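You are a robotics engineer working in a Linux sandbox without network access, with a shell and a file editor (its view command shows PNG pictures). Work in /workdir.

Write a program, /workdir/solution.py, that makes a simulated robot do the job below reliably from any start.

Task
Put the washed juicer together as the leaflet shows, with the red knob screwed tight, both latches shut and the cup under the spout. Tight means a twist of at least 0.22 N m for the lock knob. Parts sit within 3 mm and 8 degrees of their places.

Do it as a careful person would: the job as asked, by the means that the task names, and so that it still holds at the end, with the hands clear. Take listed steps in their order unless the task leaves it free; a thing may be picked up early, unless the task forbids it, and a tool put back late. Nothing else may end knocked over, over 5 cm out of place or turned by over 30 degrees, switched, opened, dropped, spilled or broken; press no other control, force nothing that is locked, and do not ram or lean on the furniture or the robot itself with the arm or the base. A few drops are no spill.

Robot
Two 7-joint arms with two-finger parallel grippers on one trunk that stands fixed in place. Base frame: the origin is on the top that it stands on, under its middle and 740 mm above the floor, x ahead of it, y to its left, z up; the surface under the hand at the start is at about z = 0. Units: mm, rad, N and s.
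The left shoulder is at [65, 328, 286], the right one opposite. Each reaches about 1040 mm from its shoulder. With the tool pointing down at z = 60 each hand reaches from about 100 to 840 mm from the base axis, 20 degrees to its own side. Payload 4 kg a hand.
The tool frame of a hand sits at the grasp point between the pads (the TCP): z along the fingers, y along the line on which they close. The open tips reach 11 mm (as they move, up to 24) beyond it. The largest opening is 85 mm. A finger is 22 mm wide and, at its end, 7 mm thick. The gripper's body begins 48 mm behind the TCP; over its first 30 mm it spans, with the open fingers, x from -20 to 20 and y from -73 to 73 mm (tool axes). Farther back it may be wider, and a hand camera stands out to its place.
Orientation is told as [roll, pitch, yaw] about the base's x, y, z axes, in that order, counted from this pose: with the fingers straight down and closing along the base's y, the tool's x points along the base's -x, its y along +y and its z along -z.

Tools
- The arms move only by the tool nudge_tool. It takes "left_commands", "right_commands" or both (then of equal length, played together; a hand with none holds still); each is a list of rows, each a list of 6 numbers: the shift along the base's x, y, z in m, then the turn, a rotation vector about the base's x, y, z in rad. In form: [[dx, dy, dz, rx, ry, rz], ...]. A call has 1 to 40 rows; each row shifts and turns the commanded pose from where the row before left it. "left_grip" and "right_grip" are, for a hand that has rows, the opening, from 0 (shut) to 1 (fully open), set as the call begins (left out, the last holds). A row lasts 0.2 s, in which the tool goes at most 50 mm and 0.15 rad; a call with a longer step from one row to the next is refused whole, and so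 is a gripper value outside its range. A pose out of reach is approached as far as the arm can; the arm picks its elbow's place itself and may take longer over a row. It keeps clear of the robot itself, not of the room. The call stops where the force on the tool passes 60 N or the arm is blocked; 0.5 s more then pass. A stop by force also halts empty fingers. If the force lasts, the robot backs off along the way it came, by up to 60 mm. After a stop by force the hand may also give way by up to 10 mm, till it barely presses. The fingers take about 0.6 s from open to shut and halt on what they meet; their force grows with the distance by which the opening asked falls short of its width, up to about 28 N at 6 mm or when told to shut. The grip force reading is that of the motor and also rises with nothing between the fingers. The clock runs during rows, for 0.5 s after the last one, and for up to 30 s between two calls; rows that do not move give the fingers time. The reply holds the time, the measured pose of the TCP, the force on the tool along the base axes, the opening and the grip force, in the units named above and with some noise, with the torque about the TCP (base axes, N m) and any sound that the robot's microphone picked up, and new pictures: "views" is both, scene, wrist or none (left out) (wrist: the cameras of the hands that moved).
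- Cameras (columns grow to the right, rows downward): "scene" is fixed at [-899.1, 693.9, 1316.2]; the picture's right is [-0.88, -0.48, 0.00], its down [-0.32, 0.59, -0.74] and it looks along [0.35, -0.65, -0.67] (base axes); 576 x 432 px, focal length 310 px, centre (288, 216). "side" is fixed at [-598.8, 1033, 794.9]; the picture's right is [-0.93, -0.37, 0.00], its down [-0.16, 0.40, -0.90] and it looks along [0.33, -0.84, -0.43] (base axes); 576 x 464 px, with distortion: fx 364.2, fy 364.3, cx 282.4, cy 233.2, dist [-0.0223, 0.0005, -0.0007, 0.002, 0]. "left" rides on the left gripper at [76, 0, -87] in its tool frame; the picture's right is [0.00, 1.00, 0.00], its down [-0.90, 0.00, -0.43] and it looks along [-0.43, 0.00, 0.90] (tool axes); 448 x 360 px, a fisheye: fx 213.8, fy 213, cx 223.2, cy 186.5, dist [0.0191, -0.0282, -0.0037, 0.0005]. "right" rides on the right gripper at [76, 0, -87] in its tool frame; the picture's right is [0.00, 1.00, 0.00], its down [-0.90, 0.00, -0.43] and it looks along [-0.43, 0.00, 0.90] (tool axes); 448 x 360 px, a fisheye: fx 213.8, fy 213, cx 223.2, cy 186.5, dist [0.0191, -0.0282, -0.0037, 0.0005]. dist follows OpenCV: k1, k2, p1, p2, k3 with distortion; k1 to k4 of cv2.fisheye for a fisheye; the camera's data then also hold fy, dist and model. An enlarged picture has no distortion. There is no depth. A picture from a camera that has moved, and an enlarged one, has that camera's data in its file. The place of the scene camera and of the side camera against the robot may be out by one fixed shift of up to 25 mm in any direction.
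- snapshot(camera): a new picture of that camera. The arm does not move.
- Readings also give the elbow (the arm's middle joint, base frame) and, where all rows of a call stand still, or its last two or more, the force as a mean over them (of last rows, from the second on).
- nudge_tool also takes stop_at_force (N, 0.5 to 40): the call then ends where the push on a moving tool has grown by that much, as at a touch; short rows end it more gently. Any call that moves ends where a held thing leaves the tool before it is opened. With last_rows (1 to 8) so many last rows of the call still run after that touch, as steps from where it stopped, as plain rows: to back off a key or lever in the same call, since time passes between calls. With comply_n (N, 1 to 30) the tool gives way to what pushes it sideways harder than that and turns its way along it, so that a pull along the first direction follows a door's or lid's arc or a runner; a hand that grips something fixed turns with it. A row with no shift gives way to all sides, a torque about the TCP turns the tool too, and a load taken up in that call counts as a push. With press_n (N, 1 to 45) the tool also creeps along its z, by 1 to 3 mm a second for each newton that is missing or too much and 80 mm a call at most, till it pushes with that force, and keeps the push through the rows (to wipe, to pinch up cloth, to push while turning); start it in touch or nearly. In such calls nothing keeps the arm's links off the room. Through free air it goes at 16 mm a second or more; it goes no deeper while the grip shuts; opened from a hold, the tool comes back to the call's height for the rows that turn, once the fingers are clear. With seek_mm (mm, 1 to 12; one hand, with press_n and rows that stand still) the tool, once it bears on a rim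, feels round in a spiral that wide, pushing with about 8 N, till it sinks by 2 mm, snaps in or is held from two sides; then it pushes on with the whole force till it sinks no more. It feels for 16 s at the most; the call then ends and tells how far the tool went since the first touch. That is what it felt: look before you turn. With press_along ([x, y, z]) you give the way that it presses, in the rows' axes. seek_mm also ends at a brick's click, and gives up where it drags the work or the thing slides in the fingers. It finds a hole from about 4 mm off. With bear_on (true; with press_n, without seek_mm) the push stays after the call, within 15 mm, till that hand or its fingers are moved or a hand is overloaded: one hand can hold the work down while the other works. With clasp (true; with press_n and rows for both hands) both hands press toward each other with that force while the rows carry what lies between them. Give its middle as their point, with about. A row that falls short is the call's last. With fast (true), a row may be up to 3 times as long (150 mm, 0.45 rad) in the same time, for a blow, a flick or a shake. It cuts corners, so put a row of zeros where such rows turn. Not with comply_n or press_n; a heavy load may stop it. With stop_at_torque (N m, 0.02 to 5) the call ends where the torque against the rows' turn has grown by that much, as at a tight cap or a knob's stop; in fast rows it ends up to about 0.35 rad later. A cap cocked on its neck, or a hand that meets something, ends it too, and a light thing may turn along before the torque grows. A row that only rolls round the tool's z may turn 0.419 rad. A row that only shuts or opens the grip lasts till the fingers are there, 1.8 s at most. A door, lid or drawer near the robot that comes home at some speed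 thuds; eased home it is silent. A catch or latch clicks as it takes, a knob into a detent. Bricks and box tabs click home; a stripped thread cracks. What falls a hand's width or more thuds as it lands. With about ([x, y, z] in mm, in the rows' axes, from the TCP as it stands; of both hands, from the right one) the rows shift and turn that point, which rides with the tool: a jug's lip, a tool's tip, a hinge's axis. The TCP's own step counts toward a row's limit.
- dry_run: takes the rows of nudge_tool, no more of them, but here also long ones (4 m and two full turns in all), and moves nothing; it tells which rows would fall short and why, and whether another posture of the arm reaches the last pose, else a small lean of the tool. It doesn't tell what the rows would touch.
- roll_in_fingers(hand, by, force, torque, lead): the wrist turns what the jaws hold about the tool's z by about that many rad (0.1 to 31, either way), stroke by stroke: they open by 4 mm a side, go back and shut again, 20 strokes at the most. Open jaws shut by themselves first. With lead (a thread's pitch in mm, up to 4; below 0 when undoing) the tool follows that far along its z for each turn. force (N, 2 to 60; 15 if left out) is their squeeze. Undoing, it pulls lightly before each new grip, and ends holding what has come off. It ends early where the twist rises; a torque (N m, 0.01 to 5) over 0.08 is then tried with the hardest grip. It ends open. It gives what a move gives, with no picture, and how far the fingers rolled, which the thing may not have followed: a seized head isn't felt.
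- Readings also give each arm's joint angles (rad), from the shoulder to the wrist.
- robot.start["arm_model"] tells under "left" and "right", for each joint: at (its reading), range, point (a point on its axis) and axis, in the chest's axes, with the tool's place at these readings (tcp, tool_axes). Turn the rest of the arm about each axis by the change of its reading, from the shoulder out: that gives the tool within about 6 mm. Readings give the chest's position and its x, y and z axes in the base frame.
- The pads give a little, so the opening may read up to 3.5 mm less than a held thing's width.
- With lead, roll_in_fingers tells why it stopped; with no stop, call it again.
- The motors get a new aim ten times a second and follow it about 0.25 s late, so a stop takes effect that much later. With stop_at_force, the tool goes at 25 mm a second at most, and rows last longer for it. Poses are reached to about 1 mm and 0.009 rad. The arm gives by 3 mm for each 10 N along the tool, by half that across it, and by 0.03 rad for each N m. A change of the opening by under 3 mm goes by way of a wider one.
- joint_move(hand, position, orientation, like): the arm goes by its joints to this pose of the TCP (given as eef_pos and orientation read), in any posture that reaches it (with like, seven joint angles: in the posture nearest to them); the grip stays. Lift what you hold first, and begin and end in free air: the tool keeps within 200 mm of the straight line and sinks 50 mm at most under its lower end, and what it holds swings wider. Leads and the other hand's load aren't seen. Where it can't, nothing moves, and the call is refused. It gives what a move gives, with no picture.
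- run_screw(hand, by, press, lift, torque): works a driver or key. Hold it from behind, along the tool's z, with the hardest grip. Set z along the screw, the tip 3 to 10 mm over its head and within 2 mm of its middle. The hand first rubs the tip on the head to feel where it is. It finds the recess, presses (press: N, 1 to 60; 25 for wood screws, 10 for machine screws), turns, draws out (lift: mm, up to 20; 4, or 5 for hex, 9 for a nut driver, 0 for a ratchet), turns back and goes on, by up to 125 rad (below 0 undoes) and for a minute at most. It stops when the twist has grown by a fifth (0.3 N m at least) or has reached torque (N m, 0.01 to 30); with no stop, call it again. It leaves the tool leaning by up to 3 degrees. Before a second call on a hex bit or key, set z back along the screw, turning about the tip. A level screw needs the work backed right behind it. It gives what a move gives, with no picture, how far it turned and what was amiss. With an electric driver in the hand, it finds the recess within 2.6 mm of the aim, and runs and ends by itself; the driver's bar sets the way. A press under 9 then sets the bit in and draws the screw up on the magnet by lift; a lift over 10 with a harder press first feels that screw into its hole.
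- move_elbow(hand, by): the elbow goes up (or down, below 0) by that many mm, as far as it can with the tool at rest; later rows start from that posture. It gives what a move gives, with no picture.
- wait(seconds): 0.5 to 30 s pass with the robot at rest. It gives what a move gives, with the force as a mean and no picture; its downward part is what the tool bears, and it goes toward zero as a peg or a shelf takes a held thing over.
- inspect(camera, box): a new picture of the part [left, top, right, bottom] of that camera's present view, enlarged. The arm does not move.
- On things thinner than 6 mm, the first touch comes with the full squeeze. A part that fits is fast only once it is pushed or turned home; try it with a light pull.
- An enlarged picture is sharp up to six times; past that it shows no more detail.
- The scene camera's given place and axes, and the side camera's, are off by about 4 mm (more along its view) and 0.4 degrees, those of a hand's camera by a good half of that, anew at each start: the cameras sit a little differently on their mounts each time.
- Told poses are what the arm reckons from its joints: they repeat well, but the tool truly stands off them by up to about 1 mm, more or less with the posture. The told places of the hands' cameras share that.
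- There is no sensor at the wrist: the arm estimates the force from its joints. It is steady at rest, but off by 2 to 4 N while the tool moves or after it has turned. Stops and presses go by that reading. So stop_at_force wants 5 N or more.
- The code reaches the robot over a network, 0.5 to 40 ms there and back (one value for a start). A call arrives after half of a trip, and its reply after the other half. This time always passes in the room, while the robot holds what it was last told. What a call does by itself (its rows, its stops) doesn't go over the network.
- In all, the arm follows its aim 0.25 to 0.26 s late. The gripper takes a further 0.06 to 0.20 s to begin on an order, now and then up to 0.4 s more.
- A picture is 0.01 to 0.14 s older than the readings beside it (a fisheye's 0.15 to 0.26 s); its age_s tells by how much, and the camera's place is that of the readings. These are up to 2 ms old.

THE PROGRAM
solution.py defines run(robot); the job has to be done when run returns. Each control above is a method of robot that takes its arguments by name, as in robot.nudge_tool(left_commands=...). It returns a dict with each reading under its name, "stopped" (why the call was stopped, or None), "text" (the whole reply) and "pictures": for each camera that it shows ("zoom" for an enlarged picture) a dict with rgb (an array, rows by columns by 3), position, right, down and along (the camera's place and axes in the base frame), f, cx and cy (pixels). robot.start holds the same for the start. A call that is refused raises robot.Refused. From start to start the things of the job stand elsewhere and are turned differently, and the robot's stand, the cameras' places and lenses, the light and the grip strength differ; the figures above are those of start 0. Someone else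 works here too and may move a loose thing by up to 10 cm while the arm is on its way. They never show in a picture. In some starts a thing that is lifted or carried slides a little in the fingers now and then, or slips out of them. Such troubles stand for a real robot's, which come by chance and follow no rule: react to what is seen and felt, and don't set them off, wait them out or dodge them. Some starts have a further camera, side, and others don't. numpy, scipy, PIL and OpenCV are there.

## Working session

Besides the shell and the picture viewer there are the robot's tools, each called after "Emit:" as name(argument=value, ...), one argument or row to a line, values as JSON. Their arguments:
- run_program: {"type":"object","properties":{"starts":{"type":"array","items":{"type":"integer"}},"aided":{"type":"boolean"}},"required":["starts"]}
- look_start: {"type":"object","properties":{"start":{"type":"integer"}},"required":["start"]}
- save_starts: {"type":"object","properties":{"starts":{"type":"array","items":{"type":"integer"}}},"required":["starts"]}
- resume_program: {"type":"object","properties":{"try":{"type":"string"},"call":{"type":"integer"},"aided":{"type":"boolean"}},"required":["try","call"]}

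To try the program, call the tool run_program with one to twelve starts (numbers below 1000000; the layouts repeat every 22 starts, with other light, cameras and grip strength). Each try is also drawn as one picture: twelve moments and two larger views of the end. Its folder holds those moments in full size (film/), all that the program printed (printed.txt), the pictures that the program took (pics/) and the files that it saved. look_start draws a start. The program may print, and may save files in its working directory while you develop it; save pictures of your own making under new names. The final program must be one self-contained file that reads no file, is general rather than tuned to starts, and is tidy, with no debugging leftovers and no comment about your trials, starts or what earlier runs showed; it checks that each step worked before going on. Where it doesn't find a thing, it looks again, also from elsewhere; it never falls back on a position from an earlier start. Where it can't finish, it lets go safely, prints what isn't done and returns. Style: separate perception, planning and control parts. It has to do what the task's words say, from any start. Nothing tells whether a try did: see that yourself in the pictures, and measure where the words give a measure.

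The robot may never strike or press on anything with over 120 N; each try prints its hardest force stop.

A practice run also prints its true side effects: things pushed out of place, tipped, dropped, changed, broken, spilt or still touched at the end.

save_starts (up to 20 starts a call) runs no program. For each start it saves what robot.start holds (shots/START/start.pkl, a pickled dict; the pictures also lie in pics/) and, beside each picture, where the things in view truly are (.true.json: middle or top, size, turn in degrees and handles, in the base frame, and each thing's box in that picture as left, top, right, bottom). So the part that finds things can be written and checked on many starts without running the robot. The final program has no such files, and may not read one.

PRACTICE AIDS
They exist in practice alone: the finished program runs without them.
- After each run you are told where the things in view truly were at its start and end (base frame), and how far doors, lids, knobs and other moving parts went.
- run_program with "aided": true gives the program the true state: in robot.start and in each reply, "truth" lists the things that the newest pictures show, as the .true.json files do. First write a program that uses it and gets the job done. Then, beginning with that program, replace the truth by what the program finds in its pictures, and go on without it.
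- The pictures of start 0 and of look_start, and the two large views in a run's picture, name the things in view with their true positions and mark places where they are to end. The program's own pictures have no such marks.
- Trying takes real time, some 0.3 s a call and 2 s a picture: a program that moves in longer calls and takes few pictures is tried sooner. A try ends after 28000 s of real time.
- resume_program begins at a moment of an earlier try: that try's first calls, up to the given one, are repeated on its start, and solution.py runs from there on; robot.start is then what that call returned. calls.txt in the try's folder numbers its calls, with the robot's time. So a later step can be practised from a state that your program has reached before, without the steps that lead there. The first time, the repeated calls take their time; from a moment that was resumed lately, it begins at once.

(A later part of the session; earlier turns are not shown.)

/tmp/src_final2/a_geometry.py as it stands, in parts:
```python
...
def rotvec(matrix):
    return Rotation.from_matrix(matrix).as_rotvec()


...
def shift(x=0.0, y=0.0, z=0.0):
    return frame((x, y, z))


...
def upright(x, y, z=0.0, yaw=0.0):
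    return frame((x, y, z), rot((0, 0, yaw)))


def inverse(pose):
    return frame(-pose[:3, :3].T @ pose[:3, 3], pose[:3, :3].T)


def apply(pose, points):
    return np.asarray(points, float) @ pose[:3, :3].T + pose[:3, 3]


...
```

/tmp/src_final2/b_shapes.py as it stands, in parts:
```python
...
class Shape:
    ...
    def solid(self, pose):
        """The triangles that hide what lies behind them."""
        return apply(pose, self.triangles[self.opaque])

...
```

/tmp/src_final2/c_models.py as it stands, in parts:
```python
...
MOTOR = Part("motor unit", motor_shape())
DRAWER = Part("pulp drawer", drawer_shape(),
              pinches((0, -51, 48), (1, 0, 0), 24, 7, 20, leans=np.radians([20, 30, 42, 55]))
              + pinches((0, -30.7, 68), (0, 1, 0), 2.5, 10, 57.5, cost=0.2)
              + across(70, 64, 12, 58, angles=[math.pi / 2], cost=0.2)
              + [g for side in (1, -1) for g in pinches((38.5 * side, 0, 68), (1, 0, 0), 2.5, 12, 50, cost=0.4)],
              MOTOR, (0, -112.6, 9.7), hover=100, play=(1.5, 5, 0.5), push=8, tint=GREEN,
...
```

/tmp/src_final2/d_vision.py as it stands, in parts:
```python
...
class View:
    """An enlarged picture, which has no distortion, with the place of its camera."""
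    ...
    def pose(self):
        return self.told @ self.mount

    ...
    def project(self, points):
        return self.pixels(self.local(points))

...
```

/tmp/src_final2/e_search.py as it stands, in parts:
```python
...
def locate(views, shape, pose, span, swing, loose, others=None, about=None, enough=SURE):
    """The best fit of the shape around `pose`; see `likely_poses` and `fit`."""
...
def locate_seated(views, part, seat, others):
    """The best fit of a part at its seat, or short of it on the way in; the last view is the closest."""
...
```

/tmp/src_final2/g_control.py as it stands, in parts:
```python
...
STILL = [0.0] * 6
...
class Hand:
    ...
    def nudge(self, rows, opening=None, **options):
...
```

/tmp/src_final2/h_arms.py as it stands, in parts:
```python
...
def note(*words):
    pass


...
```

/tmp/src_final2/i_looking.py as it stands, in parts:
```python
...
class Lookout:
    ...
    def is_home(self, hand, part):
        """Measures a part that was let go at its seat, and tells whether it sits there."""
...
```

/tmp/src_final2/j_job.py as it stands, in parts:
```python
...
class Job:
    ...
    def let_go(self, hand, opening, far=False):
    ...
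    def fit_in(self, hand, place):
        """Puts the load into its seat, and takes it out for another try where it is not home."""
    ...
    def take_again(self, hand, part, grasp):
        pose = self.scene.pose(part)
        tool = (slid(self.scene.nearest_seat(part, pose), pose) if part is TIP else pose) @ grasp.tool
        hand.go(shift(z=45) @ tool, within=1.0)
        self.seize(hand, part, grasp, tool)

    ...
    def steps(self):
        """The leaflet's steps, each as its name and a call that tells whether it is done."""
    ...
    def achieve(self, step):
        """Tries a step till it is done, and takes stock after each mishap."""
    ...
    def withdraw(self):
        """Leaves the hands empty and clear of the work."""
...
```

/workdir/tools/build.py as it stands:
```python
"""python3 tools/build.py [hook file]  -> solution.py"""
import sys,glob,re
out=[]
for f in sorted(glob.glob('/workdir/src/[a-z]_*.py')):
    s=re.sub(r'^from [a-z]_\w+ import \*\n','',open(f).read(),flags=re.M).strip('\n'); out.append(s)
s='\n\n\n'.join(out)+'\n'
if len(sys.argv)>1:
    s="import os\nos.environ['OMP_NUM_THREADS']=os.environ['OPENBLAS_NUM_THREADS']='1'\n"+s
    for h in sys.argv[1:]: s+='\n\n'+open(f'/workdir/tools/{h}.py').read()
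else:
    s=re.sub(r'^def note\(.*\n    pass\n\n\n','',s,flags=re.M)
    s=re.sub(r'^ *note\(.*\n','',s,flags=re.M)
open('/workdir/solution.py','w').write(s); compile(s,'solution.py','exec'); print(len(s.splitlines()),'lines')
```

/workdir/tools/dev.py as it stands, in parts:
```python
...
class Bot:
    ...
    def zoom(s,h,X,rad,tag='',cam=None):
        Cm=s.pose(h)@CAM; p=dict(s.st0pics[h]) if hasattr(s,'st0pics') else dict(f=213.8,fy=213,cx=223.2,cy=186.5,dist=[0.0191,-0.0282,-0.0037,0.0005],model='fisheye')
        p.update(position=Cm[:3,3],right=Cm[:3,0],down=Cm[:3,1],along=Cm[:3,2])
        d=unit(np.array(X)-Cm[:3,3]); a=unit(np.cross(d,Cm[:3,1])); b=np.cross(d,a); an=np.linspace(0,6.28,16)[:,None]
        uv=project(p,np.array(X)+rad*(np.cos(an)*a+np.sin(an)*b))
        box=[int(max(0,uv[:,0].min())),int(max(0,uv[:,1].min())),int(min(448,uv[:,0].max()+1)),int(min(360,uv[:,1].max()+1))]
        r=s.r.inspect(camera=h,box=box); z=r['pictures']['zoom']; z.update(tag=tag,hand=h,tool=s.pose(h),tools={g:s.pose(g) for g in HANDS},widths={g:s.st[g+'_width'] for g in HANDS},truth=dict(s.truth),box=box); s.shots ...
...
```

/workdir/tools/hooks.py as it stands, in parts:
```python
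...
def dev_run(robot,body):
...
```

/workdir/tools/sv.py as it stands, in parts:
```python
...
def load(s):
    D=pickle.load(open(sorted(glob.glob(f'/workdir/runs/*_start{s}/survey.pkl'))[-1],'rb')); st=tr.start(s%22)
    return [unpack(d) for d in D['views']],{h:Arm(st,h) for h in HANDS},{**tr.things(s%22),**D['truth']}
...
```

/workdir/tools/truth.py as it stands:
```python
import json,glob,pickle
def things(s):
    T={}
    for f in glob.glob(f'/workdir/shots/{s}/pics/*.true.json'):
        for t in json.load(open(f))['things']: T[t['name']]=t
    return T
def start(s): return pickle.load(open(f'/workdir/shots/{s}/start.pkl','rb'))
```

```bash
cd /workdir; grep -v "inspect\|TRUTH\|revisit" runs/035_start151/log.txt | sed -e 's/ q\[.*\] {/ {/' -e 's/{"right joints.*//' -e "s/'like'.*} p/ p/" | cut -c1-235 | awk '/^      . 90 /{f=1} f' | grep -v "found pulp drawer - " | head -70
```

```text
      . 90 t180.7 joint_move {'hand': 'right', 'position': [310.0, -260.0, 400.0], 'orientation': [0.0, 0.0, 1.57],  p[ 310.  -260.1  400.1] F[-1.4  0.  -1.7] T[-0.19 -0.17 -0.11] w85.3/0.0 {}
      . 91 t181.4 nudge_tool {'right_commands': '1rows sum[0.0, 0.0, 0.0, 0.0, 0.0, 0.0]'} p[ 310.2 -260.3  400. ] F[-1.5 -0.6 -1.6] T[-0.13 -0.16 -0.07] w85.3/0.1 
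      . 94 t184.7 joint_move {'hand': 'right', 'position': [310.0, -500.0, 400.0], 'orientation': [0.0, 0.0, 1.57],  p[ 310.2 -500.7  400.1] F[-1.6  0.5 -0.7] T[-0.23 -0.23 -0.04] w85.3/0.0 {}
      . 95 t185.5 nudge_tool {'right_commands': '1rows sum[0.0, 0.0, 0.0, 0.0, 0.0, 0.0]'} p[ 310.3 -500.3  400.3] F[-2.2  0.9 -0.8] T[-0.29 -0.28 -0.02] w85.3/0.2 
      . 98 t187.8 joint_move {'hand': 'right', 'position': [310.0, -740.0, 400.0], 'orientation': [0.0, 0.0, 1.57],  p[ 309.7 -740.   399.4] F[ 0.1 -0.4 -2.4] T[-0.11  0.05 -0.15] w85.3/0.1 {}
      . 99 t188.5 nudge_tool {'right_commands': '1rows sum[0.0, 0.0, 0.0, 0.0, 0.0, 0.0]'} p[ 310.2 -739.5  399.7] F[ 0.1 -0.5 -1.8] T[-0.13 -0.04 -0.13] w85.3/0.0 
      . 102 t190.5 joint_move {'hand': 'right', 'position': [310.0, -900.0, 400.0], 'orientation': [0.0, 0.23, 1.57],  p[ 309.7 -900.2  400.3] F[ 0.3  0.5 -0.9] T[-0.37  0.06 -0.15] w85.3/0.0 {}
      . 103 t191.2 nudge_tool {'right_commands': '1rows sum[0.0, 0.0, 0.0, 0.0, 0.0, 0.0]'} p[ 309.9 -899.9  400.2] F[ 0.1  0.8 -0.3] T[-0.36  0.03 -0.19] w85.3/0.0 
[105 t191 c73] found at seat pulp drawer #3 at[ 271.94 -300.28    9.7 ] s0.22 n222 err[ 97.   246.92   9.7 ] yaw128.7 tilt0.0/0 age0
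[105 t191 c79] found pulp drawer #3 at[ 153.78 -556.46    0.  ] s0.55 n806 err[ 0.75 -1.05 -0.  ] yaw0.4 tilt0.0/0 age0 0.000
[105 t191 c87] found pulp drawer #3 at[ 153.86 -556.46    0.3 ] s0.55 n807 err[ 0.83 -1.06  0.3 ] yaw0.4 tilt0.0/0 age0 1.571
[105 t191 c95] found pulp drawer #3 at[ 153.77 -556.45    0.  ] s0.55 n806 err[ 0.74 -1.04  0.  ] yaw0.4 tilt0.0/0 age0 3.142
[105 t191 c114] found pulp drawer #3 at[ 153.85 -556.47    0.3 ] s0.55 n807 err[ 0.82 -1.06  0.3 ] yaw0.4 tilt0.0/0 age0 1.571
      . 106 t226.8 joint_move {'hand': 'right', 'position': [153.64, -538.57, 163.18], 'orientation': [0.0, -0.1, -0.76],  p[ 153.6 -538.8  163.2] F[ 3.  -3.5 -1.9] T[ 0.4   0.63 -0.16] w85.3/0.0 {}
      . 107 t227.6 nudge_tool {'right_commands': '1rows sum[0.0, 0.0, 0.0, 0.0, 0.0, 0.0]'} p[ 153.5 -538.9  163.3] F[ 3.  -3.1 -2.2] T[ 0.36  0.64 -0.18] w85.3/0.1 
      . 109 t233.2 joint_move {'hand': 'right', 'position': [137.22, -573.81, 158.23], 'orientation': [0.0, -0.3, 0.81],  p[ 137.2 -574.   158.1] F[ 1.   0.2 -1.5] T[-0.13  0.22 -0.09] w85.3/0.0 {}
      . 110 t233.9 nudge_tool {'right_commands': '1rows sum[0.0, 0.0, 0.0, 0.0, 0.0, 0.0]'} p[ 137.2 -573.9  158. ] F[ 1.  -0.2 -1.7] T[-0.06  0.22 -0.1 ] w85.3/0.0 
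      . 112 t237.1 joint_move {'hand': 'right', 'position': [189.3, -572.58, 158.23], 'orientation': [0.0, -0.3, 2.38],  p[ 189.8 -572.5  158.3] F[-0.2  0.9  0.8] T[-0.29 -0.05  0.01] w85.3/0.0 {}
      . 113 t237.8 nudge_tool {'right_commands': '1rows sum[0.0, 0.0, 0.0, 0.0, 0.0, 0.0]'} p[ 189.6 -572.5  158.3] F[0.1 0.8 0.8] T[-0.21 -0.04  0.  ] w85.3/0.1 
      . 115 t241.1 joint_move {'hand': 'right', 'position': [188.07, -520.5, 158.23], 'orientation': [0.0, -0.3, -2.33],  p[ 188.  -520.5  158.3] F[-2.   0.7  0.4] T[-0.27 -0.31  0.06] w85.3/0.0 {}
      . 116 t241.8 nudge_tool {'right_commands': '1rows sum[0.0, 0.0, 0.0, 0.0, 0.0, 0.0]'} p[ 188.  -520.7  158.5] F[-2.3  0.8  0.5] T[-0.26 -0.37  0.1 ] w85.3/0.1 
[117 t242 c161] examined pulp drawer #4 at[ 153.41 -555.91    0.  ] s0.76 n2243 err[ 0.41 -0.53 -0.  ] yaw0.2 tilt0.0/0 age0 4
[117 t242 c162] plan pulp drawer right 26.500 [ 0.  0. 95.] [ -2.38 -30.7   84.12] [ 0.5   0.   -0.87] 2.500 [[-69.66   6.87 100.  ]  [-69.66   6.87   2.5 ]] 18.500 True
      . 118 t278.4 joint_move {'hand': 'right', 'position': [176.38, -535.4, 179.12], 'orientation': [0.0, 0.52, -0.76],  p[ 176.2 -535.6  179.2] F[ 4.6 -2.4 -1.6] T[0.56 0.92 0.03] w85.3/0.0 {}
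      . 119 t279.6 nudge_tool {'right_commands': '1rows sum[0.0, 0.0, 0.0, 0.0, 0.0, 0.0]', 'right_grip': 0.31} p[ 176.3 -535.6  179.2] F[ 5.  -2.3 -1.4] T[0.54 0.95 0.11] w26.8/0.2 
[121 t280 c162] sight pulp drawer #5 at[ 153.47 -555.61    1.05] s0.82 n576 err[ 0.31 -0.27  1.09] yaw0.1 tilt0.3/0 age0
      . 122 t281.3 nudge_tool {'right_commands': '4rows sum[0.18, 0.45, -56.03, 0.0, -0.0, 0.0]'} p[ 176.1 -534.6  122.6] F[ 4.6 -2.2 -1.4] T[0.48 0.88 0.09] w26.8/0.0 
[123 t281 c162] sight pulp drawer #6 at[ 153.59 -555.68    0.69] s0.76 n628 err[ 0.38 -0.33  0.75] yaw0.2 tilt0.3/0 age0
      . 124 t283.8 nudge_tool {'right_commands': '9rows sum[0.47, -0.58, -37.78, -0.0, -0.0, 0.0]', 'stop_at_force': 10} p[ 176.6 -535.3   85.4] F[-0.3 -0.3 -0.4] T[-0.04 -0.16 -0.03] w26.8/0.0 
      . 125 t285.0 nudge_tool {'right_commands': '1rows sum[0.0, 0.0, 0.0, 0.0, 0.0, 0.0]', 'right_grip': 0.0} p[ 177.3 -535.6   85.3] F[ 0.   0.1 -1.1] T[ 0.04 -0.04  0.05] w2.9/33.7 
[125 t285 c162] shut 2.900 2.500 33.700
      . 126 t286.9 nudge_tool {'right_commands': '7rows sum[-0.73, 0.42, 94.52, -0.0, 0.01, -0.01]'} p[ 177.2 -535.1  180.2] F[ 0.6 -0.3 -0.5] T[0.   0.03 0.05] w2.9/34.0 
[127 t287 c163] load pulp drawer #7 at[ 155.1  -554.98   94.92] s0.79 n463 err[ 1.83 -0.09  0.07] yaw0.4 tilt1.9/0 age0 slid [ 1.85 -0.05  1.9 ] [-0.73 -1.7  -0.92] 2.900
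      . 128 t294.5 joint_move {'hand': 'right', 'position': [213.78, -332.09, 294.47], 'orientation': [-0.02, 0.54, 0.79],  p[ 214.  -332.3  294.4] F[-4.6  2.3 -0.1] T[-0.55 -0.77  0.38] w2.9/33.8 {}
      . 129 t296.4 joint_move {'hand': 'right', 'position': [167.58, -280.55, 194.47], 'orientation': [-0.02, 0.55, 1.45],  p[ 167.6 -280.   194.2] F[-6.8  2.1 -0.7] T[-0.58 -0.98  0.47] w2.9/34.1 {}
[130 t296 c164] load pulp drawer #8 at[ 197.86 -288.56  110.34] s0.73 n477 err[-0.22  0.67  1.3 ] yaw0.2 tilt0.2/2 age0 slid [2.89 0.01 1.59] [-0.73 -1.83 -0.67] 2.900
[132 t296 c164] assembly motor unit #9 at[ 380.24 -307.25    0.19] s0.76 n1447 err[ 0.79 -1.4   0.02] yaw0.3 tilt0.3/0 age0
[132 t296 c165] mate motor unit #9 at[ 380.39 -307.29    0.17] s0.76 n1333 err[ 0.86 -1.42 -0.03] yaw0.3 tilt0.4/0 age0
[132 t296 c165] aim 1.646 0.005
      . 133 t298.4 nudge_tool {'right_commands': '1rows sum[1.06, -0.62, -1.1, -0.0, 0.0, 0.0]'} p[ 168.1 -281.1  193.2] F[-5.7  2.4  0.3] T[-0.65 -0.92  0.41] w2.9/34.0 
      . 134 t303.1 nudge_tool {'right_commands': '21rows sum[0.56, 0.48, -97.6, -0.0, 0.0, 0.01]', 'stop_at_force': 12} p[ 168.4 -281.9   95.9] F[ 0.  -0.4  0.2] T[ 0.17 -0.01  0.06] w2.9/33.5 
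      . 135 t303.8 nudge_tool {'right_commands': '1rows sum[0.26, 1.28, -0.3, 0.0, -0.01, -0.0]', 'stop_at_force': 12} p[ 169.2 -280.4   95.2] F[-0.4  0.3 -0.6] T[-0.17  0.04 -0.03] w2.9/33.4 
      . 136 t304.6 nudge_tool {'right_commands': '1rows sum[-0.54, -0.22, 0.4, 0.0, -0.0, -0.0]', 'stop_at_force': 12} p[ 169.2 -280.3   95.2] F[ 0.2 -0.4  0.1] T[ 0.09 -0.03  0.02] w2.9/34.1 
      . 137 t306.6 nudge_tool {'right_commands': '25rows sum[71.11, -7.39, 0.4, 0.0, -0.0, -0.0]', 'stop_at_force': 10} p[ 181.4 -281.2   96.3] F[-0.5  0.4 -0.1] T[ 0.12 -0.07  0.12] w2.9/33.9 {'stopped': "stopped in row 7 (right hand)
[137 t307 c165] in pulp drawer #9 at[ 210.93 -289.75   12.18] s0.00 n0 err[0.18 0.47 1.25] yaw0.1 tilt0.3/2 age0 [-56.92   6.29   3.2 ] stopped in row 7 (right hand): the force on the tool changed by as much as was asked; the commanded
      . 138 t308.1 nudge_tool {'right_commands': '5rows sum[0.0, 0.0, 0.0, 0.0, 0.0, 0.0]', 'press_n': 8, 'press_along': [1.0, -0.1, -0.0]} p[ 193.6 -282.4   95.7] F[ 0.9  0.9 -0.5] T[-0.05 -0.03 -0.04] w2.9/33.8 
[138 t308 c165] pressed pulp drawer #9 at[ 223.61 -291.15   11.77] s0.00 n0 err[-0.36  0.16  0.76] yaw0.1 tilt0.1/2 age0 [-44.72   5.09   2.6 ]  
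      . 139 t309.6 nudge_tool {'right_commands': '5rows sum[0.0, 0.0, 0.0, 0.0, 0.0, 0.0]', 'press_n': 8, 'press_along': [1.0, -0.1, -0.0]} p[ 209.1 -283.9   95.9] F[-1.2  0.5  0.5] T[-0.09 -0.18 -0.01] w2.9/33.5 
[139 t310 c165] pressed pulp drawer #9 at[ 239.09 -292.71   11.97] s0.00 n0 err[-0.87  0.63  0.96] yaw0.0 tilt0.1/2 age0 [-29.22   3.59   2.8 ]  
      . 140 t311.2 nudge_tool {'right_commands': '5rows sum[0.0, 0.0, 0.0, 0.0, 0.0, 0.0]', 'press_n': 8, 'press_along': [1.0, -0.1, -0.0]} p[ 221.9 -285.2   96.1] F[-1.4  0.  -0.1] T[-0.08 -0.09  0.05] w2.9/33.9 
[140 t311 c165] pressed pulp drawer #9 at[ 251.89 -294.01   12.17] s0.00 n0 err[-1.07  0.33  1.16] yaw0.0 tilt0.1/2 age0 [-16.42   2.29   3.  ]  
      . 141 t312.7 nudge_tool {'right_commands': '5rows sum[0.0, 0.0, 0.0, 0.0, 0.0, 0.0]', 'press_n': 8, 'press_along': [1.0, -0.1, -0.0]} p[ 232.8 -286.4   96.1] F[-1.4  0.9  4.2] T[ 0.1  -0.02  0.05] w2.9/34.0 
[141 t313 c165] pressed pulp drawer #9 at[ 262.53 -295.01   12.06] s0.00 n0 err[-0.31  0.23  1.09] yaw0.0 tilt0.2/2 age0 [-5.52  1.09  3.  ]  
      . 142 t317.6 nudge_tool {'right_commands': '22rows sum[-64.14, 5.78, 97.0, 0.0, 0.0, 0.0]'} p[ 169.8 -280.6  192.5] F[ 0.4 -0.1 -0.5] T[-0.09  0.01 -0.06] w2.9/33.8 
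[143 t318 c165] load pulp drawer #10 at[ 199.35 -291.44  108.34] s0.78 n454 err[-0.47 -0.87  0.32] yaw-0.2 tilt1.7/2 age0 slid [2.2  0.2  1.56] [-0.86 -0.22 -0.48] 2.900
[145 t318 c166] assembly motor unit #11 at[ 380.06 -307.02    0.25] s0.76 n1428 err[ 0.65 -1.17  0.11] yaw0.3 tilt0.3/0 age0
[145 t318 c166] mate motor unit #11 at[ 380.21 -307.07    0.23] s0.76 n1303 err[ 0.73 -1.19  0.06] yaw0.3 tilt0.3/0 age0
[145 t318 c166] aim 1.720 0.031
      . 146 t319.7 nudge_tool {'right_commands': '1rows sum[-1.46, -2.93, 1.14, 0.03, -0.0, 0.01]'} p[ 167.3 -283.8  193.1] F[0.  0.5 0.2] T[-0.05  0.02 -0.03] w2.9/33.8 
      . 147 t320.4 nudge_tool {'right_commands': '1rows sum[1.04, 0.27, 0.54, 0.0, 0.0, 0.0]'} p[ 168.5 -283.4  194.3] F[-0.6  0.9 -1. ] T[-0.14 -0.09  0.06] w2.9/33.5 
      . 148 t325.2 nudge_tool {'right_commands': '21rows sum[-0.16, -0.13, -98.16, 0.0, 0.0, 0.0]', 'stop_at_force': 12} p[ 169.  -283.7   96. ] F[ 0.3 -0.3  0. ] T[ 0.09  0.08 -0.09] w2.9/33.4 
      . 149 t325.9 nudge_tool {'right_commands': '1rows sum[-0.66, 0.17, 0.14, -0.0, -0.0, -0.0]', 'stop_at_force': 12} p[ 167.8 -283.5   95.9] F[ 0.3 -0.4 -0.9] T[-0.02  0.12  0.04] w2.9/33.9 
      . 150 t326.6 nudge_tool {'right_commands': '1rows sum[0.54, -0.03, 0.24, -0.0, -0.0, -0.0]', 'stop_at_force': 12} p[ 167.9 -283.4   95.9] F[-0.3 -0.1 -0.7] T[ 0.02 -0.01 -0.02] w2.9/33.6 
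      . 151 t328.6 nudge_tool {'right_commands': '26rows sum[72.1, -7.2, 0.24, -0.0, -0.0, -0.0]', 'stop_at_force': 10} p[ 180.7 -284.7   96. ] F[-0.2  2.  -0.6] T[-0.24 -0.14  0.11] w2.9/33.8 {'stopped': "stopped in row 7 (right hand)
[151 t329 c166] in pulp drawer #11 at[ 210.44 -293.02   11.62] s0.00 n0 err[-0.45 -0.62  0.64] yaw0.2 tilt0.2/1 age0 [-57.31   5.7    2.36] stopped in row 7 (right hand): the force on the tool changed by as much as was asked; the comma
      . 152 t345.7 nudge_tool {'right_commands': '5rows sum[0.0, 0.0, 0.0, 0.0, 0.0, 0.0]', 'press_n': 9, 'press_along': [1.0, -0.1, -0.0], 'seek_mm': 4} p[ 240.  -282.    96.8] F[-7.7  0.8  0.4] T[-0.04  0.09 -0.15] w3.1/33.7 
[152 t346 c166] sought [1.99 8.4  3.16]  
      . 153 t347.3 nudge_tool {'right_commands': '5rows sum[0.0, 0.0, 0.0, 0.0, 0.0, 0.0]', 'press_n': 8, 'press_along': [1.0, -0.1, -0.0]} p[ 240.  -282.    96.8] F[-7.7  0.6  0.4] T[ 0.    0.09 -0.15] w3.1/34.2 
[153 t347 c166] pressed pulp drawer #11 at[ 269.32 -291.83   12.44] s0.00 n0 err[-0.39 -0.73  0.48] yaw0.9 tilt1.1/1 age0 [1.99 8.4  3.16]  
      . 154 t349.1 nudge_tool {'right_commands': '1rows sum[0.0, 0.0, 0.0, 0.0, 0.0, 0.0]', 'right_grip': 0.22} p[ 239.8 -282.2   96.7] F[0.8 0.2 1.3] T[-0.01 -0.12 -0.07] w18.7/0.0 
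```

```bash
cd /workdir; grep -n "^class View" -A32 src/d_vision.py | cut -c1-180; grep -n "^def locate(" -A6 src/e_search.py | cut -c1-200; ls runs/034_start169/pics | sed -n 1,200p | grep zoom.png | tr '\n' ' ' | cut -c1-900; cat runs/034_start169/pics/$(ls runs/034_start169/pics | grep zoom.json | sed -n 20p) | cut -c1-700
```

```text
16:class View:
17-    """An enlarged picture, which has no distortion, with the place of its camera."""
18-
19-    def __init__(self, picture, mount=None, blockers=None):
20-        self.rgb = np.asarray(picture["rgb"])
21-        self.f, self.centre = float(picture["f"]), np.array([picture["cx"], picture["cy"]], float)
22-        self.told = camera_pose(picture)
23-        self.mount = np.eye(4) if mount is None else mount
24-        self.blockers = np.zeros((0, 3, 3)) if blockers is None else blockers
25-        self.size = np.array(self.rgb.shape[1::-1])
26-
27-    @property
28-    @functools.lru_cache(maxsize=6)
29-    def tone(self):
30-        return cv2.GaussianBlur(np.sqrt(self.rgb.astype(np.float32) + 8), (0, 0), 0.7)
31-
32-    @property
33-    def pose(self):
34-        return self.told @ self.mount
35-
36-    @property
37-    def eye(self):
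38-        return self.pose[:3, 3]
39-
40-    def local(self, points):
41-        return apply(inverse(self.pose), points)
42-
43-    def pixels(self, local):
44-        return self.f * local[..., :2] / np.maximum(local[..., 2:], 1e-3) + self.centre
45-
46-    def project(self, points):
47-        return self.pixels(self.local(points))
48-
52:def locate(views, shape, pose, span, swing, loose, others=None, about=None, enough=SURE):
53-    """The best fit of the shape around `pose`; see `likely_poses` and `fit`."""
54-    about = pose if about is None else about
55-    best = Finding(pose, 0.0, 0)
56-    for start in likely_poses(views, shape, pose, span, swing, others, about):
57-        if best.score < enough and (not best.points or gap(start, best.pose)[0] > 1.0):
58-            found = fit(views, shape, start, loose, others, about=start @ inverse(pose) @ about)
008_zoom.png 009_zoom.png 012_zoom.png 013_zoom.png 017_zoom.png 018_zoom.png 021_zoom.png 022_zoom.png 029_zoom.png 030_zoom.png 033_zoom.png 034_zoom.png 038_zoom.png 039_zoom.png 042_zoom.png 043_zoom.png 048_zoom.png 049_zoom.png 053_zoom.png 054_zoom.png 058_zoom.png 059_zoom.png 063_zoom.png 065_zoom.png 070_zoom.png 074_zoom.png 075_zoom.png 076_zoom.png 088_zoom.png 089_zoom.png 094_zoom.png 095_zoom.png 097_zoom.png 102_zoom.png 106_zoom.png 107_zoom.png 108_zoom.png 117_zoom.png 118_zoom.png 123_zoom.png 125_zoom.png 130_zoom.png 133_zoom.png 134_zoom.png 135_zoom.png 145_zoom.png 146_zoom.png 152_zoom.png 153_zoom.png 157_zoom.png 158_zoom.png 161_zoom.png 162_zoom.png 166_zoom.png 167_zoom.png 169_zoom.png 174_zoom.png 180_zoom.png 188_zoom.png 195_zoom.png 196_zoom.png 198_zoom.png 203_zoom.png 206_zoom.png 207_zoom.png 208_zoom.png 221_zoom.png 222_zoom.png 225_zoom.png 226
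{"position": [417.5, -310.7, 327.2], "right": [0.0005, -1.0, -0.002], "down": [-0.9029, -0.0013, 0.43], "along": [-0.43, 0.0016, -0.9029], "f": 633.2, "cx": 219.3, "cy": 334.5, "age_s": 0.239}
```

```bash
cd /workdir/tools; export OMP_NUM_THREADS=1 OPENBLAS_NUM_THREADS=1; cat > dr3.py <<'EOF'
from common import *
import glob,json
np.set_printoptions(precision=1,suppress=True)
def view(f):
    d=json.load(open(f[:-4]+'.json')); d['rgb']=cv2.imread(f)[...,::-1].copy(); return d
for run in ('033','034'):
  for l in open(f'/tmp/e{run}.txt'):
    w=l.split(); s=w[0]; m=np.array(w[1].split(','),float); M=upright(*m[:2],0,math.radians(m[3]))@shift(-28,36.5); D=M@DRAWER.seat
    fs=sorted(glob.glob(f'/workdir/runs/{run}_start{s}/pics/*zoom.png'),key=lambda f:int(f.split('/')[-1].split('_')[0])); out=[]
    J=[json.load(open(f[:-4]+'.json')) for f in fs]
    for k in range(1,len(fs)):
        a,b=J[k-1],J[k]
        if np.abs(np.array(a['position'])-b['position']).max()>0.5 or int(fs[k].split('/')[-1].split('_')[0])-int(fs[k-1].split('/')[-1].split('_')[0])>1: continue
        if np.linalg.norm(np.array(b['position'])[:2]-D[:2,3])>200 or b['position'][2]>290: continue
        V=[View(view(f)) for f in fs[k-1:k+1]]
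        px=V[1].project(apply(D,DRAWER.middle))
        if np.abs(px/V[1].size-.5).max()>.22: continue
        f=locate(V,MOTOR.shape,M,8,0.04,(4,4,3,0.002,0.002,0.03),DRAWER.shape.solid(D))
        if f.score<.45: continue
        seat=f.pose@DRAWER.seat; g=locate_seated(V,DRAWER,seat,MOTOR.shape.solid(f.pose))
        if g.score>.5:
            out.append(f"{fs[k].split('/')[-1][:3]} s{f.score:.2f}/{g.score:.2f} {(inverse(seat)@g.pose@shift(*DRAWER.middle))[:3,3]-DRAWER.middle} rot{np.degrees(rotvec((inverse(seat)@g.pose)[:3,:3]))}"); break
    print(s,*out,flush=True)
EOF
timeout 400 python3 dr3.py 2>&1 | cut -c1-200
```

```text
146 090 s0.70/0.80 [ 0.5 -0.4  0.5] rot[-0.7 -0.2 -0. ]
147 141 s0.63/0.65 [ 0.2 -1.7  1.7] rot[-2.2  0.2 -0.4]
148 087 s0.57/0.80 [ 1.2 -0.7  1.1] rot[0.  1.  0.2]
149 233 s0.71/0.76 [ 0.1 -1.1  0.9] rot[-1.3  0.1  0.1]
150 091 s0.47/0.60 [-0.  -3.3  4.2] rot[ 0.7 -0.2  0.5]
151 090 s0.78/0.78 [-0.1 -0.5  0.9] rot[ 0.1 -0.9  0.1]
152 094 s0.52/0.52 [ 0.7  1.9 -0.1] rot[ 0.8 -0.4 -0.4]
153 165 s0.63/0.57 [-0.6 -1.4  1.2] rot[-2.1 -0.2 -0. ]
154 092 s0.77/0.79 [ 0.4 -0.7  0.6] rot[-0.5 -1.2 -0. ]
155 092 s0.51/0.75 [-2.5 -0.8  3.1] rot[-1.2 -0.7 -0.9]
156 132 s0.68/0.78 [-0.5 -0.5  0.6] rot[-0.8  0.1  0. ]
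157 113 s0.69/0.75 [ 0.6 -0.5  1.2] rot[-0.3 -0.3 -0.1]
158 119 s0.73/0.75 [ 1.8 -0.3  0.3] rot[ 0.  -0.1  0. ]
159 096 s0.51/0.51 [-0.2  0.3 -0.3] rot[-1.2 -0.6  0.5]
160 137 s0.46/0.52 [ 0.   0.1 -0.2] rot[-1.  -2.2 -0.6]
161 130 s0.60/0.61 [ 0.3 -0.2  1.4] rot[-0.8  2.   0.1]
162 188 s0.68/0.78 [-1.9 -0.5  0.6] rot[-0.5 -0.3  0. ]
163 094 s0.79/0.79 [-0.6 -0.2  0.2] rot[-0.2  0.2 -0.2]
164 168 s0.69/0.83 [ 0.3 -0.3  0.2] rot[-0.1  0.7  0.1]
165 089 s0.67/0.71 [-0.2 -0.8  0.5] rot[-0.7  0.3 -0.1]
166 095 s0.50/0.50 [-0.   0.   1.4] rot[-1.2  1.7  0.3]
167 091 s0.56/0.64 [ 0.6 -0.5  0. ] rot[0.9 0.1 1. ]
168 089 s0.53/0.79 [ 2.1  1.5 -0.7] rot[-0.2 -0.4  1.8]
169 089 s0.55/0.53 [-1.5  0.5  2.3] rot[-0.3 -0.9 -0.2]
```

```bash
cd /workdir; cat > tools/x11.py <<'EOF'
def body(job):
    kept={}; fit_in=job.fit_in
    def spy(hand,place): kept.update(grasp=hand.load.grasp,opening=place.opening); return fit_in(hand,place)
    job.fit_in=spy
    for name,step in job.steps()[:2]: job.achieve(step)
    hand,sc=job.arms.busy,job.scene; DRAWER.within=(0.01,0.1)
    for side in (1,-1,1,-1):
        job.take_again(hand,DRAWER,kept['grasp']); M=sc.pose(MOTOR); t0=hand.tool.copy()
        for k in range(7):
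            hand.nudge([[*map(float,side*M[:3,0]*0.001),0,0,0],STILL,STILL,STILL]); note('side',side,k,(hand.tool[:3,3]-t0[:3,3])@M[:3,0])
        job.let_go(hand,kept['opening']); job.lookout.is_home(hand,DRAWER)
        note('true',DEV.truth['pulp drawer']['centre'],DEV.truth['pulp drawer']['yaw'],DEV.truth['juicer motor unit']['centre'],DEV.truth['juicer motor unit']['yaw'])
    job.withdraw()
def run(robot): dev_run(robot,body)
EOF
python3 tools/build.py hooks x11
```

```text
2913 lines
```

Emit:
run_program(
  starts=[168],
  aided=true,
)

```text
start 168: the program ran to its end; ended at 234 s after 139 calls; force stops 0; side effects: none; picture: runs/036_start168/film.png
truly, at the start (base frame, mm): juicer motor unit middle [379.0, -217.0, 72.0], turned -89.0 degrees; pulp drawer middle [83.0, -533.0, 39.0], turned 57.0 degrees; juice bowl middle [350.0, -475.0, 23.0], turned -87.0 degrees; seal collar middle [122.0, 121.0, 8.0], turned -79.0 degrees; drive coupling middle [90.0, -56.0, 8.0], turned 88.0 degrees; mesh basket middle [584.0, -4.0, 19.0], turned -108.0 degrees; juicer cover middle [401.0, 208.0, 40.0], turned -73.0 degrees; feed dish middle [359.0, 4.0, 15.0], turned -94.0 degrees; food pusher middle [217.0, 287.0, 43.0], turned 88.0 degrees; spout tip middle [248.0, 71.0, 13.0], turned 1.0 degrees; tasting cup middle [195.0, -140.0, 40.0], turned -83.0 degrees; lock knob middle [212.0, -347.0, 11.0], turned -69.0 degrees; right lid latch middle [349.0, -306.0, 106.0], turned to 30.0 degrees (shut 0.0, open 30.0); left lid latch middle [345.0, -73.0, 106.0], turned to 30.0 degrees (shut 0.0, open 30.0); crank middle [249.0, 394.0, 13.0], turned -90.0 degrees; cane trough middle [395.0, 450.0, 12.0], turned -90.0 degrees
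truly, at the end (base frame, mm): juicer motor unit middle [379.0, -217.0, 72.0], turned -89.0 degrees; pulp drawer middle [288.0, -190.0, 49.0], turned -89.0 degrees; juice bowl middle [350.0, -475.0, 23.0], turned -87.0 degrees; seal collar middle [122.0, 121.0, 8.0], turned -79.0 degrees; drive coupling middle [90.0, -56.0, 8.0], turned 88.0 degrees; mesh basket middle [584.0, -4.0, 19.0], turned -108.0 degrees; juicer cover middle [401.0, 208.0, 40.0], turned -73.0 degrees; feed dish middle [359.0, 4.0, 15.0], turned -94.0 degrees; food pusher middle [217.0, 287.0, 43.0], turned 88.0 degrees; spout tip middle [248.0, 71.0, 13.0], turned 1.0 degrees; tasting cup middle [195.0, -140.0, 40.0], turned -83.0 degrees; lock knob middle [212.0, -347.0, 11.0], turned -69.0 degrees; thumb nut middle [195.0, 653.0, 8.0], turned -90.0 degrees; bridge bar middle [195.0, 743.0, 8.0], turned 0.0 degrees; thumb nut middle [195.0, 597.0, 8.0], turned -90.0 degrees; thumb nut middle [195.0, 541.0, 8.0], turned -90.0 degrees
truly, parts that move: right lid latch turns from 0 (shut) to 30 (open) degrees: 30 at the start, 30 to 30 on the way, 30 at the end; left lid latch turns from 0 (shut) to 30 (open) degrees: 30 at the start, 30 to 30 on the way, 30 at the end
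clock 234 real 271 cpu 38 mem 295
```

```bash
cd /workdir; cp tools/final2.py.txt solution.py; grep "\] check\|\] true\|\] side\|MISHAP\|Trace\|Error\|4rows" runs/036_start168/log.txt | sed -e 's/ q\[.*//' -e "s/nudge_tool {.*} p/ p/" | cut -c1-190 | grep -v "\] side" | tail -52
```

```text
      . 53 t115.5  p[  98.5 -541.7  122.6] F[-1.   2.  -0.7] T[-0.4  -0.1  -0.09] w26.7/0.0
      . 71 t144.9  p[ 275.1 -191.7  120.8] F[-0.5  0.1  1. ] T[-0.13 -0.03  0.06] w18.8/0.1
[74 t146 c33] check pulp drawer #8 at[ 301.21 -192.03   10.37] s0.79 n896 err[-1.39 -0.02  0.51] yaw0.0 tilt0.7/0 age0 [ 0.44 -0.5   0.59] 0.892 0.013
      . 78 t153.5  p[ 271.7 -193.2   94.4] F[ 0.2 -1.1  1.7] T[ 0.36 -0.01 -0.14] w2.6/18.8
      . 79 t154.8  p[ 271.7 -193.3   94.5] F[1.7 1.9 1.3] T[ 0.3   0.16 -0.16] w2.6/19.2
      . 80 t156.1  p[ 271.6 -193.3   94.5] F[0.5 3.7 1.1] T[ 0.24  0.07 -0.2 ] w2.6/19.1
      . 81 t157.5  p[ 271.8 -193.4   94.6] F[-0.5  5.8  0.7] T[ 0.21  0.03 -0.18] w2.6/19.2
      . 82 t158.8  p[ 272.  -193.5   94.7] F[-2.   7.5  0.3] T[ 0.27  0.04 -0.21] w2.6/18.6
      . 83 t160.1  p[ 271.9 -194.    94.9] F[-1.1  7.6  0.9] T[ 0.37  0.06 -0.15] w2.6/19.1
      . 84 t161.5  p[ 271.9 -194.1   94.7] F[-1.1  8.7  1.6] T[ 0.35  0.09 -0.16] w2.6/19.3
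      . 86 t164.3  p[ 271.  -197.3  119.7] F[ 0.   0.2 -0.5] T[ 0.12 -0.1  -0.04] w18.8/0.1
[89 t166 c35] check pulp drawer #10 at[ 300.96 -192.83    9.97] s0.77 n901 err[-1.66  0.92  0.09] yaw0.0 tilt0.6/0 age0 [ 0.89 -0.53  0.51] 1.154 0.012
[89 t166 c35] true [290.0, -194.0, 49.0] -88.000 [379.0, -217.0, 72.0] -89.000
      . 95 t174.1  p[ 271.6 -193.4   94.8] F[0.3 0.2 1.4] T[ 0.06 -0.04  0.02] w2.6/19.3
      . 96 t175.5  p[ 271.3 -192.3   95. ] F[-0.4  1.4  0.3] T[-0.19 -0.09  0.07] w2.6/19.2
      . 97 t176.8  p[ 271.2 -191.6   95.1] F[-0.7  2.   0.7] T[-0.23 -0.15  0.05] w2.6/19.9
      . 98 t178.1  p[ 271.4 -190.7   95. ] F[-2.  -0.7  1.1] T[-0.09 -0.23  0.03] w3.3/19.4
      . 99 t179.5  p[ 271.3 -190.6   95. ] F[-0.6 -2.1  0.3] T[-0.1  -0.2   0.07] w3.3/19.2
      . 100 t180.8  p[ 271.3 -190.5   95. ] F[-1.8 -4.1  1.1] T[-0.09 -0.29  0.1 ] w3.3/19.5
      . 101 t182.1  p[ 271.3 -190.5   95. ] F[-0.9 -5.8  2.3] T[-0.05 -0.31  0.08] w3.3/19.2
      . 103 t184.8  p[ 271.5 -185.1  120.2] F[-0.1  0.6  0.4] T[ 0.03 -0.08 -0.07] w18.8/0.0
[106 t186 c36] check pulp drawer #12 at[ 300.47 -189.69    9.79] s0.80 n738 err[-1.18  0.19 -0.1 ] yaw0.4 tilt0.6/0 age0 [-2.69 -1.    0.53] 2.921 0.012
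[106 t186 c36] true [289.0, -190.0, 49.0] -89.000 [379.0, -217.0, 72.0] -89.000
      . 110 t193.6  p[ 271.  -191.3   94.8] F[ 0.4 -1.1  0.1] T[-0.02  0.09  0.01] w2.6/18.9
      . 111 t194.9  p[ 270.1 -192.4   94.8] F[-0.1 -0.2  0.1] T[-0.11  0.13  0.04] w2.6/19.5
      . 112 t196.2  p[ 270.5 -193.7   94.8] F[ 0.   0.5 -0.2] T[-0.27  0.09  0.06] w2.6/19.1
      . 113 t197.6  p[ 271.1 -194.2   94.8] F[-0.5  0.7 -0.4] T[-0.21  0.07  0.13] w2.6/19.3
      . 114 t198.9  p[ 271.2 -194.3   94.9] F[-0.7  2.6 -0.5] T[-0.24  0.15  0.08] w2.6/18.9
      . 115 t200.2  p[ 271.2 -194.4   95. ] F[ 0.4  4.5 -0.3] T[-0.2   0.23  0.06] w2.6/19.2
      . 116 t201.6  p[ 271.4 -194.4   94.8] F[0.5 6.  0.4] T[-0.27  0.27  0.06] w2.6/18.9
      . 118 t204.2  p[ 270.6 -195.2  120.4] F[ 0.6 -1.7 -0.4] T[ 0.14  0.09 -0.07] w18.8/0.1
[121 t205 c37] check pulp drawer #14 at[ 300.3  -193.35    9.68] s0.75 n901 err[-1.33  0.43 -0.2 ] yaw-0.3 tilt0.6/0 age0 [ 0.96 -1.35  0.71] 1.804 0.010
[121 t205 c37] true [289.0, -194.0, 49.0] -88.000 [379.0, -217.0, 72.0] -89.000
      . 126 t213.5  p[ 270.4 -193.9   94.4] F[ 0.8  0.9 -1.6] T[-0.31  0.05  0.02] w2.6/19.3
      . 127 t214.8  p[ 270.4 -193.1   94.7] F[ 0.1  1.1 -0.4] T[-0.27 -0.05  0.06] w2.6/19.4
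      . 128 t216.2  p[ 271.1 -191.9   94.4] F[ 1.7 -0.1 -0.2] T[-0.13  0.18 -0.04] w2.6/19.2
      . 129 t217.5  p[ 270.9 -191.2   94.5] F[ 1.1 -0.9  0.2] T[-0.09  0.09 -0.01] w3.3/19.0
      . 130 t218.8  p[ 270.7 -191.1   94.5] F[ 1.7 -2.3  0.2] T[-0.1   0.08 -0.01] w3.3/18.7
      . 131 t220.2  p[ 270.7 -191.1   94.5] F[ 0.7 -4.   1.2] T[-0.08  0.06  0.  ] w3.3/19.1
      . 132 t221.5  p[ 270.5 -191.    94.5] F[ 1.2 -6.   1. ] T[-0.02  0.02 -0.01] w3.3/19.4
      . 134 t224.2  p[ 270.7 -185.7  120.4] F[ 0.8  0.5 -0.3] T[-0.17  0.08  0.01] w18.8/0.1
[137 t225 c38] check pulp drawer #16 at[ 302.37 -189.05   10.36] s0.69 n737 err[1.57 0.78 0.42] yaw0.4 tilt0.4/0 age0 [-2.72  0.4   0.59] 2.808 0.008
[137 t225 c38] true [288.0, -190.0, 49.0] -89.000 [379.0, -217.0, 72.0] -89.000
```

```bash
cd /workdir; cat > /tmp/sg.py <<'EOF'
import re,glob,numpy as np,collections
R=[]
for f in sorted(glob.glob('/workdir/runs/0[23]*_start*/log.txt')):
    prev=None
    for l in open(f):
        if l.startswith('      .'):
            if 'joint_move' in l: prev=None
            continue
        m=re.match(r'\[(\d+) .*?\] sight (.*?) #\d+ at\[(.*?)\] s([\d.]+) n(\d+) ?(?:err\[(.*?)\].*age(\d+))?',l)
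        if m:
            cur=(int(m[1]),m[2],np.array(m[3].split(),float),float(m[4]),np.linalg.norm(np.array(m[6].split(),float)[:2]) if m[6] else -1,m[7])
            if prev and prev[1]==cur[1] and cur[0]-prev[0]<=5: R.append((f.split('/')[-2],cur[1],np.linalg.norm((cur[2]-prev[2])[:2]),prev[3],cur[3],prev[4],cur[4])); prev=None
            else: prev=cur
        elif '] shut' in l or 'MISHAP' in l or '] plan' in l: prev=None
print(len(R)); d=np.array([r[2] for r in R]); q=np.array([r[4]/max(r[3],.01) for r in R])
print('shift',np.percentile(d,(50,90,99)),'ratio',np.percentile(q,(1,5,50)))
for r in R:
    if r[2]>3 or r[4]<0.75*r[3] or r[6]>4: print(r[0],r[1],*(f'{x:.2f}' for x in r[2:]))
EOF
python3 /tmp/sg.py | cut -c1-120 | head -70
```

```text
694
shift [0.50289148 1.12753053 7.35925125] ratio [0.18241502 0.80132071 0.98850575]
020_start44 cup 6.43 0.71 0.13 1.96 73.25
022_start50 pusher 4.82 0.51 0.51 1.75 3.23
023_start78 pusher 2.64 0.88 0.13 0.70 90.30
023_start82 coupling 6.68 0.75 0.13 0.82 51.50
025_start105 pulp drawer 4.12 0.62 0.49 1.73 4.65
026_start114 pulp drawer 9.09 0.69 0.13 0.75 59.24
026_start116 pulp drawer 7.07 0.75 0.17 0.59 64.72
026_start117 lock knob 0.64 0.89 0.63 1.11 0.92
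026_start118 pulp drawer 5.82 0.67 0.11 1.27 66.31
027_start122 cup 8.22 0.82 0.06 1.08 76.92
027_start126 bowl 9.21 0.85 0.14 1.31 66.28
027_start128 spout tip 25.16 0.44 0.26 510.48 516.26
027_start129 spout tip 4.61 0.66 0.62 707.84 703.35
027_start130 pulp drawer 35.99 0.57 0.13 1.12 51.73
031_start131 coupling 7.33 0.78 0.08 1.19 53.74
031_start132 bowl 5.52 0.86 0.16 1.27 74.77
032_start141 cup 7.78 0.76 0.14 0.17 56.35
032_start142 feed dish 0.26 0.97 0.93 0.65 21.26
032_start144 spout tip 2.68 0.81 0.06 0.93 72.54
032_start144 spout tip 0.96 0.93 0.59 3.29 3.88
032_start144 pusher 2.21 0.74 0.85 1.69 4.27
032_start144 lock knob 0.72 0.60 0.35 3.06 2.27
032_start144 lock knob 2.14 0.77 0.72 2.57 4.72
035_start151 pulp drawer 8.73 0.77 0.45 0.96 47.04
```

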